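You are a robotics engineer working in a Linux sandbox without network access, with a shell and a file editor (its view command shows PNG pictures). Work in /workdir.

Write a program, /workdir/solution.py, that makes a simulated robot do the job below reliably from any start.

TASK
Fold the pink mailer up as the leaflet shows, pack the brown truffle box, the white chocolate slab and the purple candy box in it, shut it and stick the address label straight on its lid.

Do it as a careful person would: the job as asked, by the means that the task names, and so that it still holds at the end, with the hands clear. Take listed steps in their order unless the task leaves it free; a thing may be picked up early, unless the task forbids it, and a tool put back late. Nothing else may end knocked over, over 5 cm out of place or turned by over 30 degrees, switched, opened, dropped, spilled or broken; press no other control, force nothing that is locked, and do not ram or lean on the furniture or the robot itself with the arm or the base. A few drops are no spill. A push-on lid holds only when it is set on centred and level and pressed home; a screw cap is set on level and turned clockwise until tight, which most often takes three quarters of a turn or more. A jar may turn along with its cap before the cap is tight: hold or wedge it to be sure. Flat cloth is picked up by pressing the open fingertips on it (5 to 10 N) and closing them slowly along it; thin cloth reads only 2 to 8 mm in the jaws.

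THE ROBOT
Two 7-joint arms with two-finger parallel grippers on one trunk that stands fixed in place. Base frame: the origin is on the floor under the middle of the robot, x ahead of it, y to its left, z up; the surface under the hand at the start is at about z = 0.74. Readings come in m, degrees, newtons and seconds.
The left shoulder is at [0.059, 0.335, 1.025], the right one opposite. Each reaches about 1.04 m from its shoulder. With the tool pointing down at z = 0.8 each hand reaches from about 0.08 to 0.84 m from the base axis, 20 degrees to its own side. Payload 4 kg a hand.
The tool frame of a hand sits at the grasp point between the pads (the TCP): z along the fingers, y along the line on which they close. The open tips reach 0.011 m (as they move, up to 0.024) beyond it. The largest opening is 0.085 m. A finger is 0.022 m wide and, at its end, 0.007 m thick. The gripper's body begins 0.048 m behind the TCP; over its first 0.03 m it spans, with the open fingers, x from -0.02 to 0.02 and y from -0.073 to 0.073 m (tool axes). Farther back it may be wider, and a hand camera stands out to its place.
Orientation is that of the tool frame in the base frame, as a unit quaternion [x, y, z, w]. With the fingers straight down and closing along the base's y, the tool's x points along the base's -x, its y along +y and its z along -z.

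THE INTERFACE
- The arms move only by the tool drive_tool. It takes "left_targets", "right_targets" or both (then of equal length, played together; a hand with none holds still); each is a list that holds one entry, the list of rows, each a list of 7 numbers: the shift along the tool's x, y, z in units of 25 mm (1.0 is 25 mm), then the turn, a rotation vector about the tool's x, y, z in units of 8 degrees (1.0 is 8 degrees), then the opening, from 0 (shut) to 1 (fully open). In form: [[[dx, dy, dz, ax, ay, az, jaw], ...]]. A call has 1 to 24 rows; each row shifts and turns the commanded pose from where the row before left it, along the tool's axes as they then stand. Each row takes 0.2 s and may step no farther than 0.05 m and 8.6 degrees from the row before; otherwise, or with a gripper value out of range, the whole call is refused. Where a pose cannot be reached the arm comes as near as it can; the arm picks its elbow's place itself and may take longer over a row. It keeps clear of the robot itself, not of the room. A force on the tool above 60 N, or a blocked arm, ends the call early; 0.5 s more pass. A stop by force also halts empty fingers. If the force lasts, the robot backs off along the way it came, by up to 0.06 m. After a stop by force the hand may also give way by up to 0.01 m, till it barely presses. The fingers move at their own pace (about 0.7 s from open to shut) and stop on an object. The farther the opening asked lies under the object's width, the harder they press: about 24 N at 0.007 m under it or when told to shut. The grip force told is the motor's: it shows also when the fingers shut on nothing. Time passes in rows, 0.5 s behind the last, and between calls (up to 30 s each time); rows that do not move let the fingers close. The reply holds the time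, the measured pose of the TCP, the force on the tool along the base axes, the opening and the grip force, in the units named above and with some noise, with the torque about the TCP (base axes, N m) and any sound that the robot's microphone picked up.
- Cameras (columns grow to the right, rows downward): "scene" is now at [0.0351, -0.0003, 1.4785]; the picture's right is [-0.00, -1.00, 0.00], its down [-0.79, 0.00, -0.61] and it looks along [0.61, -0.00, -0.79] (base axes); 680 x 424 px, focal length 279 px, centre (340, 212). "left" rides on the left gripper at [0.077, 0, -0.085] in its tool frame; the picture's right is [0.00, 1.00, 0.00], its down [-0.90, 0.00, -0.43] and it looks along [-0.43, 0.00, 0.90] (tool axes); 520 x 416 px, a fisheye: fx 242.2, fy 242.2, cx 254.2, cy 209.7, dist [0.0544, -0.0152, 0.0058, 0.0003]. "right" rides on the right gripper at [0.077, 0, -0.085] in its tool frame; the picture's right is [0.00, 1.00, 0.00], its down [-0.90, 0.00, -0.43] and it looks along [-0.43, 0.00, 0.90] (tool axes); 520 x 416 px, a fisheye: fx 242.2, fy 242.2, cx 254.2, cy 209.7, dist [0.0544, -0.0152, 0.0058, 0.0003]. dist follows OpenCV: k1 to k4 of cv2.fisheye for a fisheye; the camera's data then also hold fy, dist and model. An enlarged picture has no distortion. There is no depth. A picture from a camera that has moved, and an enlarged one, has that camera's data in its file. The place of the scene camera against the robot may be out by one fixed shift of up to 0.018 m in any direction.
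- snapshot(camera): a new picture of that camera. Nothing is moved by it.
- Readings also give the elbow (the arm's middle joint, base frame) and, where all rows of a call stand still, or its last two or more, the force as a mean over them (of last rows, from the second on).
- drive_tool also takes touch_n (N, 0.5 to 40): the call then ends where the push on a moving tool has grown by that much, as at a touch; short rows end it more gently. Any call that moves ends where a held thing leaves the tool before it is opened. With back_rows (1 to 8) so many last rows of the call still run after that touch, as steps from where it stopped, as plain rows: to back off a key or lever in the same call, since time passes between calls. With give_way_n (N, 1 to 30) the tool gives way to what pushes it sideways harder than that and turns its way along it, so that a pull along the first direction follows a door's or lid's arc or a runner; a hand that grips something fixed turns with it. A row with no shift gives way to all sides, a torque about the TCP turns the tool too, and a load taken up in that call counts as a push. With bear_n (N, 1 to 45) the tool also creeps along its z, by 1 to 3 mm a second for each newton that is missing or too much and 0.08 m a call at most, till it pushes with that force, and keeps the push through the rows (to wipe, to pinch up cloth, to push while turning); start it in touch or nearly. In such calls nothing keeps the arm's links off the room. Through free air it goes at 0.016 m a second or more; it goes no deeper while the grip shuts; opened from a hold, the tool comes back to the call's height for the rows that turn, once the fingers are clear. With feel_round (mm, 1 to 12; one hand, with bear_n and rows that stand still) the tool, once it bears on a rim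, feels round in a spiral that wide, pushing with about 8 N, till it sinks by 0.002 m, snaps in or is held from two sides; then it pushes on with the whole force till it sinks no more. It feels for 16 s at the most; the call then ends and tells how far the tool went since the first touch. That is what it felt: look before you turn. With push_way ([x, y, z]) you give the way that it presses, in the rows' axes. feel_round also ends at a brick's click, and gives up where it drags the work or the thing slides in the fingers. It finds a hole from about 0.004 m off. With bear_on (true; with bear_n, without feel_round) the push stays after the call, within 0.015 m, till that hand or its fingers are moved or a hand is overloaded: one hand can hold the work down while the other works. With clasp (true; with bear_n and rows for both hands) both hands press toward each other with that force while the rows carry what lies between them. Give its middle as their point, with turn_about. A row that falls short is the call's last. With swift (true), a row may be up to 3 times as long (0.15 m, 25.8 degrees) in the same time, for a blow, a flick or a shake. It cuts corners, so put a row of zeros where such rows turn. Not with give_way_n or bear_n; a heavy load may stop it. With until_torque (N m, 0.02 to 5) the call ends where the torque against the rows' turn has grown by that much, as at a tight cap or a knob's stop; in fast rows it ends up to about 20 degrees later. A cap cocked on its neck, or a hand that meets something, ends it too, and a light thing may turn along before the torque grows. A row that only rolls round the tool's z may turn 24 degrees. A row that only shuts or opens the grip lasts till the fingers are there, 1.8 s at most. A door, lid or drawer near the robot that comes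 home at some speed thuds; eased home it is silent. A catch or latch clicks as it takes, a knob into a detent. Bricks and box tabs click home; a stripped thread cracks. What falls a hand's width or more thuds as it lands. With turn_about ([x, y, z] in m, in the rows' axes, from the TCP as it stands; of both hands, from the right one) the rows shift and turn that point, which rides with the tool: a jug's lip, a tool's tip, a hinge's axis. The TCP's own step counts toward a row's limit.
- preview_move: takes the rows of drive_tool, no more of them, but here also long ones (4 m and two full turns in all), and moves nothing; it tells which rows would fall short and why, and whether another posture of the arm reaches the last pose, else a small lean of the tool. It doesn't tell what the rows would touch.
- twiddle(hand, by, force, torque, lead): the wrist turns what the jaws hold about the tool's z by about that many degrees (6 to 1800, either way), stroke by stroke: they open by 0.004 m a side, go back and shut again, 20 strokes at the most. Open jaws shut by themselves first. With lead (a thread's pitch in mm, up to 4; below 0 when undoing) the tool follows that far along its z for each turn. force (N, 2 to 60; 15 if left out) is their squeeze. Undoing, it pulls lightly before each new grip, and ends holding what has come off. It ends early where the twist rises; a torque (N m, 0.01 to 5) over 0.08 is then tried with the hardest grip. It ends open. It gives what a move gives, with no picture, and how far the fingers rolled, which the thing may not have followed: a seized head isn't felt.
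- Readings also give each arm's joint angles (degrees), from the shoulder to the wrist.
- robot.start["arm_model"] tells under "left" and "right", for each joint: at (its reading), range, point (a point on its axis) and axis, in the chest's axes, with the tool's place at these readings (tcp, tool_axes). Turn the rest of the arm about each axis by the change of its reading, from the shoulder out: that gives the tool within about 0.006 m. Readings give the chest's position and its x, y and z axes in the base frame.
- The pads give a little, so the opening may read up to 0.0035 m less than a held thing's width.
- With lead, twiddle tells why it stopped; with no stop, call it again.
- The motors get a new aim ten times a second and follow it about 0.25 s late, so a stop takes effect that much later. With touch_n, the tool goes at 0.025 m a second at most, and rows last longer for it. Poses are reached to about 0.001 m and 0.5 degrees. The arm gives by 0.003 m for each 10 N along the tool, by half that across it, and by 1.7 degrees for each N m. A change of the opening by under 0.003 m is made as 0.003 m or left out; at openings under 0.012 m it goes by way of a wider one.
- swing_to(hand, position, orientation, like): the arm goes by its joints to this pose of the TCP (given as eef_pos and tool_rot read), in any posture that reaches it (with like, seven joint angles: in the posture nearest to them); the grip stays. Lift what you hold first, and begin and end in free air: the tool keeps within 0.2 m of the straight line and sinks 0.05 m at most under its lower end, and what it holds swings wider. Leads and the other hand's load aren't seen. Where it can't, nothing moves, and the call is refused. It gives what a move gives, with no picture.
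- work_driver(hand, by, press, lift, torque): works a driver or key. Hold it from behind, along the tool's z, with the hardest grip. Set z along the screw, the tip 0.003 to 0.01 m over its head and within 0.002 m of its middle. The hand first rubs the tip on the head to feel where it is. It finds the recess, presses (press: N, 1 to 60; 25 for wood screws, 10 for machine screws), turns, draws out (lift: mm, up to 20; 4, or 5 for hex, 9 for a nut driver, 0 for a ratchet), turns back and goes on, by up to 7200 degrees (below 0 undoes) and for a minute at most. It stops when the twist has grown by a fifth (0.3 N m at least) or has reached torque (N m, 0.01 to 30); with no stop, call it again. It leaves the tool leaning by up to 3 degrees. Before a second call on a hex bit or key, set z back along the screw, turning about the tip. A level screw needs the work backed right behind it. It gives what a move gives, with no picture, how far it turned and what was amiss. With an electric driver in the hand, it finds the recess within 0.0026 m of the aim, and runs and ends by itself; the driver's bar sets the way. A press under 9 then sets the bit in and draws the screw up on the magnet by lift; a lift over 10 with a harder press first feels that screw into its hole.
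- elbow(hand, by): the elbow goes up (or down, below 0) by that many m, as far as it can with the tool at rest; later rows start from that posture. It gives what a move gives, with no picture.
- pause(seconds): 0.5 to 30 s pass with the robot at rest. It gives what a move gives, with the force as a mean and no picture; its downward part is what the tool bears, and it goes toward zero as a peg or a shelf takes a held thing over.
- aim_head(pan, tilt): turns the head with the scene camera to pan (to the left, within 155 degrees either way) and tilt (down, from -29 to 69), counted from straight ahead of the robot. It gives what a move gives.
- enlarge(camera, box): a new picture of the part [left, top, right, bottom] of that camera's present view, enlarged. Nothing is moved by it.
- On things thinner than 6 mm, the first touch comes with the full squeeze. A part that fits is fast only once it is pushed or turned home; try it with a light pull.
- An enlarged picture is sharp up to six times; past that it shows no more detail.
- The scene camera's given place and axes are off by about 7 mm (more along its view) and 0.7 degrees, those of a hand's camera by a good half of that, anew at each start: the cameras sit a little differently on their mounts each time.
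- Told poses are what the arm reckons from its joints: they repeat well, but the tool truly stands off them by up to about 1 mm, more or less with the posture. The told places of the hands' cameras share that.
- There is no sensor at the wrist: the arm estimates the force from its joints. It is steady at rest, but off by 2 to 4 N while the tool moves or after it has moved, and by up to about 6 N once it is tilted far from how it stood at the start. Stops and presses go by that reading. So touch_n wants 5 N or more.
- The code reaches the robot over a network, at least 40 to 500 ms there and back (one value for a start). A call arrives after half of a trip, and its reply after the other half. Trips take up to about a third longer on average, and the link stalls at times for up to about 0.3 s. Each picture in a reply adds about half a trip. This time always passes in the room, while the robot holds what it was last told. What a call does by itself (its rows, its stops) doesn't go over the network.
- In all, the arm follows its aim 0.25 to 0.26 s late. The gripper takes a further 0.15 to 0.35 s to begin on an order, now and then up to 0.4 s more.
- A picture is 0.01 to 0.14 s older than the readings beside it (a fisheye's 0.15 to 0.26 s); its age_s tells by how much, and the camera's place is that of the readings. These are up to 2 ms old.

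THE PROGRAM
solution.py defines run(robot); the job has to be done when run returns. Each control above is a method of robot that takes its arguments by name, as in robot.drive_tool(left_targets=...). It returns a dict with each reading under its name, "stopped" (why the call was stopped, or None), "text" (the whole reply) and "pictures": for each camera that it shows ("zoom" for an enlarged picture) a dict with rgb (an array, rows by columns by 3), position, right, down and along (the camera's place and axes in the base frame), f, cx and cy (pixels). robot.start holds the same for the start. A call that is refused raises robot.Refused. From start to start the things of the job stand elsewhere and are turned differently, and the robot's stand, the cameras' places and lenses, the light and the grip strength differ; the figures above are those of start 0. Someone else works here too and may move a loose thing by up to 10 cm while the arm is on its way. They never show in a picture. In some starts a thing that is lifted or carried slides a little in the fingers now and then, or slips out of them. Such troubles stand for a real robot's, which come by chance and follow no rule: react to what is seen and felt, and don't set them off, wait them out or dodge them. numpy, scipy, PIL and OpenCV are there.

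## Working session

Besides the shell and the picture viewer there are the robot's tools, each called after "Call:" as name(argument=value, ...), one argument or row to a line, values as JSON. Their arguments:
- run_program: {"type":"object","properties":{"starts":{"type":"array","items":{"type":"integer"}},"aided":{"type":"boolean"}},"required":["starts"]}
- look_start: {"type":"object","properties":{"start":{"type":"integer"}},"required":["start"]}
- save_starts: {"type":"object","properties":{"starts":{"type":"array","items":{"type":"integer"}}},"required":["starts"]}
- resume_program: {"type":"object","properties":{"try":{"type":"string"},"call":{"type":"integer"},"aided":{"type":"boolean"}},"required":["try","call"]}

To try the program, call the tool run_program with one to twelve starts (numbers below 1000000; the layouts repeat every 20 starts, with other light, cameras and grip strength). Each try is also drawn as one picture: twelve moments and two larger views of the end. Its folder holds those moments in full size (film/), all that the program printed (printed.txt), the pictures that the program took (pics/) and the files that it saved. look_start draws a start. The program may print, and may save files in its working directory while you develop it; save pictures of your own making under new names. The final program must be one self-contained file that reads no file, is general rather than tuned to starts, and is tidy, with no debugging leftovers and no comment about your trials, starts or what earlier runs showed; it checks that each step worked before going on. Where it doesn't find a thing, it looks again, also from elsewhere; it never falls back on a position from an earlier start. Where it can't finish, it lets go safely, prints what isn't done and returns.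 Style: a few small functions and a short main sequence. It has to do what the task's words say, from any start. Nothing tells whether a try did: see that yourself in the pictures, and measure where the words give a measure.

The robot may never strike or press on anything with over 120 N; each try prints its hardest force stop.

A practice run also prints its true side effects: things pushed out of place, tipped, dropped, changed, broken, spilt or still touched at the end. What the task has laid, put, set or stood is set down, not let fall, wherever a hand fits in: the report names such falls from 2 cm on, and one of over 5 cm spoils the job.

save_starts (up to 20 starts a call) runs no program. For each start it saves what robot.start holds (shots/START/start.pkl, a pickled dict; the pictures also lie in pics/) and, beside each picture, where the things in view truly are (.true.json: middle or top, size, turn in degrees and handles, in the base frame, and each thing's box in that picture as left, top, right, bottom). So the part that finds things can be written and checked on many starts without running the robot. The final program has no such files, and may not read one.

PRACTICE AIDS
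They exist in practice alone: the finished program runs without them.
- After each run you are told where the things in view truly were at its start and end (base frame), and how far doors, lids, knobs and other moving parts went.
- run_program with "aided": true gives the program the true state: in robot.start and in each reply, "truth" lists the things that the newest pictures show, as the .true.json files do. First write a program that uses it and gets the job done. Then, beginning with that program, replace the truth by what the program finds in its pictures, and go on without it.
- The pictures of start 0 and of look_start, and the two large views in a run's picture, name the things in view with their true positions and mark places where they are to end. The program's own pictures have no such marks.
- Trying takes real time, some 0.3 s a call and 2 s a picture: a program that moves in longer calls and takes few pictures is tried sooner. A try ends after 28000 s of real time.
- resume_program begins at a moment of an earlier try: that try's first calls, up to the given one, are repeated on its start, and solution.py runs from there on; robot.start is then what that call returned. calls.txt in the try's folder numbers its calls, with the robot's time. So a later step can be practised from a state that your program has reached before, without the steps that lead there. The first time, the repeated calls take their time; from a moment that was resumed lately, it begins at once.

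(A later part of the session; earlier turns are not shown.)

```bash
cd /workdir && awk 'length>150 {print NR": "length}' solution.py; sed -n 420,900p solution.py
```

```text
1253: 152


def draw_print(design, step):
    """The tones of a print (half size, ground colour, patches), at so many mm a pixel."""
    half, ground, *patches = design
    x, y = np.meshgrid(*[np.arange(-int(side / step), int(side / step) + 1) * step for side in half])
    rgb = np.zeros((*x.shape, 3)) + ground
    for (x0, y0, x1, y1), colour in patches:
        inside = np.minimum(np.minimum(x - x0, x1 - x), np.minimum(y - y0, y1 - y))
        rgb += np.clip(0.5 + inside / (step + 1.5), 0, 1)[..., None] * (colour - rgb)
    return tones(rgb)


def match_print(view, design, plane, turns=range(-10, 11), span=55, step=0.6):
    """How well a print matches a view at best, and where: on a frame's plane, within a span (mm) and some turns of it."""
    template, n = draw_print(design, step), int(span / step)
    dy, dx = template.shape[0] // 2, template.shape[1] // 2
    grid = np.stack(np.meshgrid(*[np.arange(-n, n + 1) * step / 1000] * 2, 0), -1)[:, :, 0]
    plan, out = sample(view.tones, view.pixels(plane.origin + grid @ plane.R.T)), []
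    for by in turns:
        image = cv2.warpAffine(plan, cv2.getRotationMatrix2D((n, n), by, 1), plan.shape[:2])
        tint = cv2.blur(image, (2 * dx + 1, 2 * dy + 1))[dy:-dy, dx:-dx] - template.mean((0, 1))
        score = cv2.matchTemplate(image, template, cv2.TM_CCOEFF_NORMED) - np.maximum(np.hypot(tint[..., 1], tint[..., 2]) - 0.2, 0)
        _, best, _, (column, row) = cv2.minMaxLoc(score)
        out.append((best, Frame(plane.point(*rz(by) @ grid[row + dy, column + dx]), plane.yaw + by)))
    return max(out, key=lambda pair: pair[0])


def find_board(views, z):
    """The board's middle: wood lies just inside its outline, and bare table just outside."""
    grid = np.stack(np.meshgrid(np.arange(0.1, 1.0, 0.005), np.arange(-0.7, 0.7, 0.005), z, indexing="ij"), -1)[:, :, 0]
    wood = sum(sample(1.0 * view.wood - ~(view.wood | view.pink | view.dark), view.pixels(grid)) for view in views)
    rows, columns = (round(side / 0.01) * 2 + 1 for side in BOARD[:2])
    band = np.pad(np.pad(np.zeros((rows - 6, columns - 6)), 3, constant_values=1), 3, constant_values=-1)
    score = cv2.filter2D(wood, -1, band, borderType=cv2.BORDER_CONSTANT)
    return Frame(grid[np.unravel_index(score.argmax(), score.shape)], 0)


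MAILER, LABEL = "pink mailer", "address label"
TRUFFLES, SLAB, CANDY = "brown truffle box", "white chocolate slab", "purple candy box"
ITEMS = {TRUFFLES: (0.09, 0.04, 0.019), SLAB: (0.085, 0.04, 0.016), CANDY: (0.06, 0.042, 0.019)}
FEEDER_TOP = 0.0755

# What is printed on the things' tops: the half size (mm) and colour of the ground, then rectangles and their colours.
PAPER = (205, 190, 178)
PRINTS = {TRUFFLES: ((42, 17), (100, 64, 50), ((22, -20, 33, 20), (230, 180, 75)), ((-16, 5, -5, 14), (215, 165, 72)),
                     ((-37, -12, 16, -4), (155, 112, 60))),
          SLAB: ((26, 18), (228, 208, 155), ((-14, -22, 14, 22), (85, 165, 145)), ((-8, 0, 8, 8), (235, 238, 230)),
                 ((-4, -6, 4, 2), (235, 238, 230))),
          CANDY: ((27, 18), (172, 122, 202), ((14, -21, 22, 21), (230, 220, 215)), ((-12, 5, -2, 14), (225, 212, 214)),
                  ((-25, -12, 10, -4), (200, 170, 208))),
          LABEL: ((24, 34), PAPER, ((-23.5, -33.5, 23.5, 33.5), (185, 95, 90)), ((-21.5, -31.5, 21.5, 31.5), PAPER),
                  ((-7, -26, 0, -11), (180, 55, 55)), ((-11, -22, -5, -15), (180, 55, 55)), ((12, -26, 17, 28), (195, 140, 130)))}

# Where a hand looks from when it misses a thing: ahead of that thing's last place, out to its own side, and its roll.
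VANTAGES = [(0, 0.14, 20), (0, 0.16, 170), (-0.1, 0.22, 90), (0.1, 0.26, 130)]


class Scene:
    """What the hands' cameras have shown: the board, the places of the things and the angles of the mailer's creases."""

    def __init__(self, arms):
        self.arms, self.mounts = arms, {hand: np.zeros(6) for hand in HANDS}
        self.board, self.places = Frame((0.53, -0.03, 0.74 + BOARD[2]), 0), {}
        self.folds, self.angles, self.latest = {}, {}, None

    @property
    def box(self):
        return self.places[MAILER]

    @property
    def top(self):
        return self.board.origin[2]

    @property
    def middle(self):
        """Where the folded mailer stands while it is packed and shut."""
        return Frame((0.5, self.board.origin[1], self.top), 0)

    def view(self, hand):
        self.latest = View(self.arms.note(self.arms.robot.snapshot(camera=hand))["pictures"][hand], self.mounts[hand])
        return self.latest

    def aloft(self, pose):
        """A pose lifted clear of the raised lid."""
        return raised(pose, max(0, self.top + 0.26 - pose[0][2]))

    def in_box(self, point):
        return MAILER in self.places and (abs(self.box.local(point))[:2] < (HALF_X, HALF_Y)).all()

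    def packed(self):
        return [name for name in ITEMS if self.in_box(self.places[name].origin)]

    def off_board(self, point):
        return (abs(self.board.local(point))[:2] - vec(*BOARD[:2]) / 2).max()

    def spot_mailer(self, view):
        def guesses():
            yield from [self.box] if MAILER in self.places else []
            yield from search_mailer(view, self.board, self.folds)[:3]
        for guess in guesses():
            box, angles, share = fit_mailer([view], Frame((*guess.origin[:2], self.top), guess.yaw), self.folds,
                                            None if view.calibrated else np.zeros(6))
            if share > 0.5:
                self.angles = angles
                return box

    def spot_print(self, view, name):
        height = ITEMS[name][2] if name in ITEMS else FEEDER_TOP
        z = self.top + height
        mm = 1000 * (view.eye[2] - z)
        plane = Frame(view.ground((view.pic["cx"], view.pic["cy"]), z), 0)
        _, place = match_print(view, PRINTS[name], plane, range(0, 360, 12), 1.2 * mm, mm / 140)
        z += CARD if self.in_box(place.origin) else -BOARD[2] * (self.off_board(place.origin) > 0.015)
        score, place = match_print(view, PRINTS[name], Frame(view.ground(view.pixels(place.origin), z), place.yaw))
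        if score > 0.5:
            return Frame(place.origin - (0, 0, height * (name in ITEMS)), place.yaw)

    def spot(self, view, name):
        """Notes where a view shows a thing; tells whether it does."""
        place = self.spot_mailer(view) if name == MAILER else self.spot_print(view, name)
        if place:
            last = self.places[name].yaw if name in self.places else 90 * (name == MAILER)
            self.places[name] = Frame(place.origin, last + wrap(place.yaw - last, 180 if name in ITEMS else 360))
        return place is not None

    def follow_items(self, view):
        """Notes where a view shows the items that someone may have shifted a little."""
        for name in ITEMS:
            last = self.places[name]
            if self.spot(view, name) and np.linalg.norm(self.places[name].origin - last.origin) > 0.13:
                self.places[name] = last

    def seek(self, hand, name):
        """Looks for a thing from high up and from several sides."""
        side, (x, y, z) = SIDE[hand], self.places.get(name, self.board).origin
        for ahead, out, roll in VANTAGES:
            target = vec(np.clip(x + ahead, 0.4, 0.7), np.clip(side * y + out, 0, 0.5) * side, z)
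            self.arms.fly({hand: [self.aloft(self.arms.aim[hand]), viewing(hand, target, roll * side, 0.36)]})
            if self.spot(self.view(hand), name):
                return self.places[name]
        raise Failed(f"the {name} is not to be seen")

    def approach(self, hand, name, hover, *via):
        """Flies the hands to their poses over a thing, which one of them then finds; follows it if it has moved."""
        poses = hover(self.places[name])
        self.arms.fly({each: [*via * (each == hand), pose] for each, pose in poses.items()})
        seen = self.spot(self.view(hand), name)
        if not seen:
            self.seek(hand, name)
        new = hover(self.places[name])
        if not seen or np.linalg.norm(new[hand][0] - poses[hand][0]) > 0.03:
            self.arms.fly({each: [self.aloft(self.arms.aim[each]), self.aloft(pose), pose] for each, pose in new.items()})
            self.spot(self.view(hand), name)
        return self.places[name]

    def feel_top(self):
        """Touches the mailer's floor, which tells the height of the board."""
        def finger(z):
            return self.box.point(0, 0, z), attitude(20), 0
        self.arms.fly({"left": [finger(0.1), finger(0.025)]})
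        if self.arms.go("left", finger(-0.02), touch_n=7):
            raise Failed("the board is not to be felt")
        self.board = Frame((*self.board.origin[:2], self.arms.tip("left")[2] - CARD), 0)
        self.arms.fly({"left": [finger(0.15)]})

    def two_views(self, hand):
        """Two views of the flat mailer from opposite sides, and from different heights."""
        side = SIDE[hand]
        self.arms.fly({other(hand): [parked(other(hand))], hand: [viewing(hand, self.board.origin, 180 * side, 0.38)]})
        wide = self.view(hand)
        self.board = find_board([wide], self.top)
        if not self.spot(wide, MAILER):
            self.seek(hand, MAILER)
        self.arms.fly({hand: [viewing(hand, self.box.point(0.06, 0, 0), 20 * side, 0.28)]})
        return [wide, self.view(hand)]

    def calibrate(self, hand, views):
        """Finds how a hand's camera sits on its mount; tells whether the views agree."""
        box, _, share = fit_mailer(views, Frame((*self.box.origin[:2], self.top), self.box.yaw), {}, self.mounts[hand])
        if share > 0.7:
            self.places[MAILER] = box
        else:
            self.mounts[hand][:] = 0
        return share > 0.7

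    def survey(self):
        views = {}
        for hand in HANDS:
            self.arms.park(hand)
            views[hand] = self.view(hand)
        for hand in HANDS:
            pair = self.two_views(hand)
            if hand == "left":
                self.feel_top()
            if not (self.calibrate(hand, pair) or self.calibrate(hand, pair := self.two_views(hand))):
                raise Failed("the mailer does not show clearly")
            views[hand].remount(self.mounts[hand])
            for name in ITEMS if hand == "left" else [LABEL]:
                if not any(self.spot(view, name) for view in (views[hand], *pair)):
                    self.seek(hand, name)
        self.arms.fly({"right": [parked("right")]})

    def footprint(self, name):
        """Points along the edges of an item."""
        x, y, _ = vec(*ITEMS[name]) / 2
        return self.places[name].origin + mirrored((-x, y), (x, y)) @ self.places[name].R.T

    def footprints(self, but):
        return np.vstack([self.footprint(name) for name in ITEMS if name != but])

    def obstacles(self):
        """Points on the things that stand about: the leaflet behind the board, the feeder and the loose items."""
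        points = [self.board.point(BOARD[0] / 2 + 0.03, y, 0) for y in np.arange(-0.3, 0.3, 0.03)]
        points += [self.places[LABEL].point(*p) for p in mirrored((-0.005, 0.063), (0.121, 0.063))[::3]]
        return np.vstack([points, *[self.footprint(name)[::2] for name in ITEMS if name not in self.packed()]])


SCOOP = 0.05                          # opening while one finger works on an edge
HOME = Frame((0, 0, 0), 0)

# Room that the card, and a hand at work on it, take on the board: rectangles (x0, y0, x1, y1).
BLANK = [(-0.1, -0.14, 0.116, 0.14), (-0.057, -0.227, 0.057, 0.227), (0.12, -0.135, 0.21, 0.135),
         (0.2, -0.078, 0.285, 0.078)]
FLAP_ROOM = BLANK + [(0.28, 0.03, 0.335, 0.06), (-0.16, -0.12, -0.1, 0.0)]
SIDE_ROOM = {"left": [(-0.057, -0.227, 0.057, 0.227), (-0.035, 0.2, -0.005, 0.278), (-0.11, 0.09, 0.11, 0.19),
                      (0.03, -0.24, 0.13, -0.09)],
             "right": [(-0.057, -0.227, 0.057, 0.1), (-0.05, -0.36, 0.01, -0.2), (-0.11, -0.31, 0.13, -0.09)]}


class Hinge(Frame):
    """A level crease: x runs out along the flat panel; lean is outward, roll is +-90 (jaws across it)."""

    def __init__(self, box, x, y, outward, roll):
        super().__init__(box.point(x, y, CARD / 2), box.yaw + outward)
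        self.roll = roll

    def at(self, xz, lean, width, spot=(0, 0, TIP)):
        return self.pose((xz[0], 0, xz[1]), attitude(self.roll, lean), width, spot)

    def pad(self, xz, lean, depth=0.0, width=SCOOP, finger=1):
        """The pad of the outer finger (or the inner one, -1) at xz, that far up from its tip."""
        return self.at(xz, lean, width, (0, -finger * np.sign(self.roll) * width / 2, finger_reach(width) - depth))

    def pinch(self, angle, radius=0.03, width=0.0, base=(0, 0)):
        return self.at(base + polar(radius, angle), 90 - angle, width)

    def behind(self, angle, lean, gap=0.0, radius=0.05):
        """The shut fingertip against the outside of the panel, when that stands at this angle."""
        back, up = (np.interp(angle, [90, 170], ends) for ends in ([0.0075, 0.002], [0.005, 0.001]))
        return self.at(polar(radius, angle) + polar(back + gap, angle - 90), lean, 0, (0, 0, TIP - up))


def roomy(scene, shape, x, y, yaw, turns=(0,), poses=()):
    """The place near a wanted one where a shape keeps clear of the things about and the hands reach their poses."""
    things, shape, middle = scene.obstacles(), np.array(shape), scene.board.origin[0]

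    def cost(box):
        local = box.local(things)[:, None, :2]
        clear = np.maximum(shape[:, :2] - local, local - shape[:, 2:]).max(axis=2).min()
        wrists = [(hand, box.point(*pose[0]), box.point(*wrist_at(pose))) for hand, pose in poses]
        short = sum(strain(hand, wrist) + 3 * max(0, middle - 0.212 - tip[0]) + max(0, wrist[0] - middle - 0.2)
                    for hand, tip, wrist in wrists)
        return np.linalg.norm(box.origin[:2] - (x, y)) + 0.002 * abs(box.yaw - yaw) + 4 * short - 12 * min(clear, 0.012)
    shifts = np.arange(-0.1, 0.101, 0.01)
    return min((Frame((x + dx, y + dy, scene.top), yaw + by) for dx in shifts for dy in shifts for by in turns), key=cost)


def way_to(scene, shape, goal):
    """Places by which the mailer slides and turns to a goal."""
    box = scene.box
    count = int(abs(goal.yaw - box.yaw) / 15) + 2
    return [roomy(scene, shape, *(box.origin + t * (goal.origin - box.origin))[:2], box.yaw + t * (goal.yaw - box.yaw))
            for t in np.arange(1, count) / count] + [goal]


def lift_edge(arms, hand, hinge, length, push, holds):
    """Pushes on a flat panel's edge and takes it up by friction, which leaves it bent up."""
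    floor, reach = -CARD / 2 - 0.001, length - push
    start = hinge.pad((length + 0.007, floor), 8)
    arms.move({hand: [raised(start, z) for z in (0.03, 0.009, 0.003, 0)],
               **{holder: [raised(pose, z) for z in (0.012, 0.002, -0.008)] for holder, pose in holds.items()}})
    arms.go(hand, hinge.pad((reach, floor), 8),
            *[hinge.pad(polar(reach, t) * (1, 1.05) - (0, CARD / 2), 8) for t in (5, 10, 16, 23, 30, 37, 44, 51)], step=0.007)


def scoop(arms, hand, hinge, length, angle):
    """Gets a finger under a lifted panel, raises it to an angle and pinches it."""
    lean = max(90 - angle - 2, 20)
    under = [hinge.pad(polar(length - 0.0025, t), max(min(lean, 78 - t), 90 - angle - 2), np.interp(t, [20, 70], [0.014, 0.026]))
             for t in np.linspace(20, angle - 12, 2 + (angle > 60) * 3)]
    arms.go(hand, hinge.pad((length - 0.011, 0.044), 14), hinge.pad((length + 0.008, 0.028), (14 + lean) / 2),
            hinge.pad((length + 0.005, 0.006), lean), *under,
            hinge.pinch(angle, length - 0.028, 0.02), *stay(hinge.pinch(angle, length - 0.028), 0.6), step=0.02)


def clear_edge(arms, scene, hand, hinge, length):
    """Pushes away the items that lie where a finger has to go down beyond a panel's edge; tells whether there were any."""
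    scene.follow_items(scene.latest)
    near = [name for name in ITEMS if (abs(hinge.local(scene.footprint(name)) - (length + 0.02, 0, 0)) < (0.025, 0.018, 1)).all(1).any()]
    for name in near:
        y = np.clip(hinge.local(scene.places[name].origin)[1], -0.025, 0.025)
        start, *way = [hinge.pose((length + x, y, z), attitude(hinge.roll), 0)
                       for x, z in ((-0.02, 0.06), (-0.02, 0.005), (0.055, 0.005), (0.045, 0.06))]
        arms.go(hand, *stay(start, 0.8), *way, step=0.02)
    return bool(near)


def take_edge(arms, scene, hand, panel, crease, length, push, angle, holds=lambda box: {}):
    """Takes a flat panel up by its edge into a pinch, while the other hand holds the card down."""
    def hover(box):
        return {hand: raised(Hinge(box, *crease).pad((length + 0.007, 0), 8), 0.1),
                **{holder: raised(pose, 0.035) for holder, pose in holds(box).items()}}
    for more in (0, 0.003, 0.006, 0):
        box = scene.approach(hand, MAILER, hover)
        if clear_edge(arms, scene, hand, Hinge(box, *crease), length):
            box = scene.approach(hand, MAILER, hover)
        lift_edge(arms, hand, Hinge(box, *crease), length, push + more, holds(box))
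        scoop(arms, hand, Hinge(box, *crease), length, angle)
        if arms.holds(hand, CARD):
            return box
        arms.go(hand, arms.backed(hand, 0.05, SCOOP), raised(hover(box)[hand], 0.1))
        scene.follow_items(scene.view(hand))
        scene.folds[panel] = (12, 15)
    raise Failed(f"no hold on the mailer's {panel} panel")


def side_hold(box):
    """The right hand's shut tip on the near side panel, leaning out, and toward the lid if it is short of room."""
    poses = [box.pose((-0.015, 0.15, 0), attitude(-90, lean, toward), 0) for lean, toward in ((26, 90), (28, 70), (31, 55))]
    return {"right": min(poses, key=lambda pose: strain("right", wrist_at(pose)))}


def swung_lid(box, wall, lid, flap):
    """The hand that pinches the flap, for angles of the back wall, the lid and the flap."""
    return Hinge(box, HALF_X, 0.05, 0, 90).pinch(wall + lid + flap, FLAP - 0.028, 0, polar(BACK, wall) + polar(LID, wall + lid))


def behind_lid(box):
    return Hinge(box, HALF_X, 0.05, 0, 90).at((0.17, 0.095), 63, 0)


def front_grip(box, angle=90, width=0.0, back=0.0):
    """The right hand on the front wall, on its own side of the notch and leaning to that side."""
    R = turn((0, 1, 0), angle - 90) @ attitude(-90, 23, -90)
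    x, z = polar(0.038, angle)
    return box.pose(vec(-HALF_X - x, -0.048, z + CARD / 2) - back * R[:, 2], R, width)


def side_grip(box, hand="left", width=0.0, x=-0.025, z=0.026, lean=12):
    """A hand astride the double wall on its side."""
    return box.pose((x, SIDE[hand] * (HALF_Y - RIM / 2), z), attitude(0, lean, 180), width)


def side_crease(hand, y=HALF_Y):
    return -0.02, SIDE[hand] * y, 90 * SIDE[hand], -90 * SIDE[hand]


def front_crease(box):
    """The hand that best reaches the flat front wall, and how it meets that wall's crease."""
    hand = min(HANDS[::-1], key=lambda hand: strain(hand, wrist_at(Hinge(box, -HALF_X, 0, 180, 90).pad((WALL, 0), 20)))
               + 0.01 * (hand == "right" and not -20 < box.yaw < 120))
    roll = min((-90, 90), key=lambda roll: max(abs(yaw + 180 + roll - 360 * (hand == "right" or roll > 0) - 150 * SIDE[hand])
                                               for yaw in (box.yaw, 90)))
    return hand, (-HALF_X, 0.03 * SIDE[hand], 180, roll)


def raise_front(arms, scene):
    """Raises the front wall, and by it turns the blank till its lid lies to the left."""
    hand, crease = front_crease(scene.box)
    holder = other(hand)

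    def holds(box):
        toward = box.yaw + np.clip(wrap(90 * SIDE[holder] - box.yaw), -90, 90)
        return {holder: (box.point(0.01, crease[1], 0) + 0.01 * unit(toward), attitude(toward, 47, toward), 0)}

    def pinch(box, angle, width=0.0):
        return Hinge(box, *crease).pinch(angle, WALL - 0.028, width)
    box = take_edge(arms, scene, hand, "front", crease, WALL, 0.011, 76, holds)
    arms.fly({holder: [arms.backed(holder, 0.06), parked(holder)]})
    poses = [("left", swung_lid(HOME, 85, 6, -1)), ("left", behind_lid(HOME)), (hand, pinch(HOME, 88)),
             ("right", HOME.pose((-0.015, 0.15, 0), attitude(-90, 28, 70))), ("right", front_grip(HOME, 62, 0, 0.06))]
    goal = roomy(scene, FLAP_ROOM, 0.55, scene.board.origin[1] - 0.06, 90, (-30, -20, -10, 0, 10, 20), poses)
    places = way_to(scene, BLANK, goal)
    arms.go(hand, pinch(box, 104), *[pinch(place, 104) for place in places], *stay(pinch(goal, 104), 2.6 - 0.4 * len(places)),
            pinch(goal, 88), *jaws(0.03), raised(pinch(goal, 88, 0.03), 0.06), step=0.03)
    scene.places[MAILER], scene.folds["front"] = Frame(goal.point(0.012, 0, 0), goal.yaw), (57, 8)
    arms.fly({"right": [parked("right")]})
    scene.approach("left", MAILER, lambda box: {"left": viewing("left", box.point(0.1, 0, 0), box.yaw + 90, 0.32)})
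    if abs(scene.box.yaw - goal.yaw) > 25:
        raise Failed("the mailer slipped while it was turned")
    scene.follow_items(scene.latest)


def crease_back(arms, box):
    """Presses the back wall so far over that it springs back upright."""
    back = Hinge(box, HALF_X, 0.05, 0, 90)

    def behind(angle, gap=0.0):
        return back.behind(angle, np.interp(angle, [60, 90, 140, 170], [64, 52, 26, 10]), gap, np.interp(angle, [70, 125], [0.059, 0.05]))
    arms.go("left", behind_lid(box), behind(55, 0.01), *[behind(t) for t in (*range(60, 140, 10), *range(140, 169, 4))])
    arms.go("left", *[behind(t) for t in np.linspace(168, 178, 7)], *stay(behind(178), 3.4))
    arms.go("left", *[behind(t) for t in np.linspace(178, 90, 7)[1:]], back.at((0.08, 0.08), 50, 0))


def raise_back(arms, scene):
    """Takes the lid up by its flap, then creases the back wall."""
    box = take_edge(arms, scene, "left", "flap", (HALF_X + BACK + LID, 0.05, 0, 90), FLAP, 0.012, 48, side_hold)
    arms.go("left", *[swung_lid(box, 85 * t, 6 * min(1, 4 * t), 48 - 49 * t) for t in np.linspace(0, 1, 12)[1:]],
            *stay(swung_lid(box, 85, 6, -1), 2.4))
    arms.go("left", *[swung_lid(box, wall, 8, 0) for wall in (77, 69, 62)], *jaws(0.03))
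    arms.fly({"left": [arms.backed("left", 0.05), box.pose((0.286, 0.05, 0.2), attitude(90, 45), 0), behind_lid(box)]})
    scene.folds.update({"back": (91, 6), "lid": (0, 2), "flap": (11, 6), "left back ear": (-38, 15), "right back ear": (-38, 15)})
    for attempt in range(2):
        crease_back(arms, box)
        box = scene.approach("left", MAILER, lambda box: {"left": box.pose((0.24, 0.06, 0.16), attitude(90, 25, 0), 0)})
        if scene.angles["back"] > 80:
            scene.follow_items(scene.latest)
            return arms.park("left")
    raise Failed("the back wall does not stay up")


def slide_for(arms, scene, worker, grip):
    """Slides the box in one hand's grip to where the other hand has room to work."""
    side, hand = SIDE[worker], other(worker)
    poses = [(hand, grip(HOME)), (worker, HOME.pose((0.02, 0.06 * side, 0.02), attitude(0, 34, 145 * side))),
             (worker, HOME.pose((-0.09, 0.12 * side, 0.02), attitude(0, 20, 90 * side))),
             (worker, HOME.pose((-0.02, 0.08 * side, 0.1), attitude(0, 14, -90 * side))), (worker, side_grip(HOME, worker, 0, 0.03, 0.02, 40)),
             *[("left", HOME.pose((0.115, 0.18, 0.12), attitude(0, 56, 72)))] * (worker == "left")]
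    goal = roomy(scene, SIDE_ROOM[worker], 0.45, scene.board.origin[1] + 0.04 - 0.045 * side, 3 * side, (0, 9 * side, -6 * side), poses)
    shape = BLANK[:2] if worker == "left" else SIDE_ROOM[worker][:1]
    places = way_to(scene, shape, goal)
    arms.go(hand, *[grip(place) for place in places], raised(grip(goal), -0.009), step=0.03)
    scene.places[MAILER] = goal


def release(arms, box, hand):
    """Opens a hand that holds a wall and takes it up and out to its side."""
    side = SIDE[hand]
    arms.go(hand, arms.shifted(hand, (0, 0, 0.009)), *jaws(0.025, 0.6), arms.backed(hand, 0.04), arms.backed(hand, 0.085))
    arms.fly({hand: [box.pose((-0.04, 0.18 * side, 0.13), attitude(20 * side, 20, 100 * side), 0)]})


def take_front(arms, scene):
    """Pinches the front wall, stands it up and turns the box by it till the lid is at the far side."""
    for attempt in range(3):
        box = scene.approach("right", MAILER, lambda box: {"right": front_grip(box, 62, 0.04, 0.09)}, arms.backed("right", 0.07))
        angle = np.clip(scene.angles["front"] + 4, 54, 80)
        arms.go("right", front_grip(box, angle, 0.04, 0.045), front_grip(box, angle, 0.04), *stay(front_grip(box, angle), 1.0))
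        if arms.holds("right", CARD):
            slide_for(arms, scene, "left", front_grip)
        if arms.holds("right", CARD):
            return scene.folds.update({"front": (89, 1), "back": (86, 5)})
        arms.go("right", *jaws(0.04))
    raise Failed("no hold on the front wall")


def take_side(arms, scene):
    """Takes the box over by its finished left wall and makes room for the right hand."""
    arms.go("left", *stay(side_grip(scene.box), 0.8))
    if not arms.holds("left", DOUBLE):
        raise Failed("no hold on the left wall")
    release(arms, scene.box, "right")
    slide_for(arms, scene, "right", side_grip)


def fold_ears(arms, scene, hand):
    """Turns in the two ears on a hand's side, each so far that it springs back to a right angle."""
    side = SIDE[hand]

    def behind(end, angle):
        along, across = turn((0, 0, end * side), angle) @ (0, side, 0), turn((0, 0, end * side), angle) @ (end, 0, 0)
        c, s = np.abs(unit(angle)[:2])
        p = vec(end * HALF_X, side * EAR_Y, 0.023) + np.interp(angle, [30, 80], [0.043, 0.038]) * along
        lean, toward = (np.interp(angle, [70, 110, 160], v) for v in ([44, 38, 34], [92, 125, 145])) if end > 0 else (20, 90)
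        return scene.box.pose(p + (CARD / 2 + 0.011 * c + 0.0065 * s) * across, attitude(12 * side, lean, toward * side), 0, (0, 0, TIP - 0.004))

    def at(x, y, z, lean, toward=90, roll=12):
        return scene.box.pose((x, y * side, z), attitude(roll * side, lean, toward * side), 0)
    scene.approach(hand, MAILER, lambda box: {hand: at(0.04, 0.2, 0.14, 30, 90, 25)})
    arms.go(hand, at(0.115, 0.16, 0.1, 40, 85), at(0.115, 0.125, 0.065, 43, 85), at(0.115, 0.11, 0.022, 43, 85))
```

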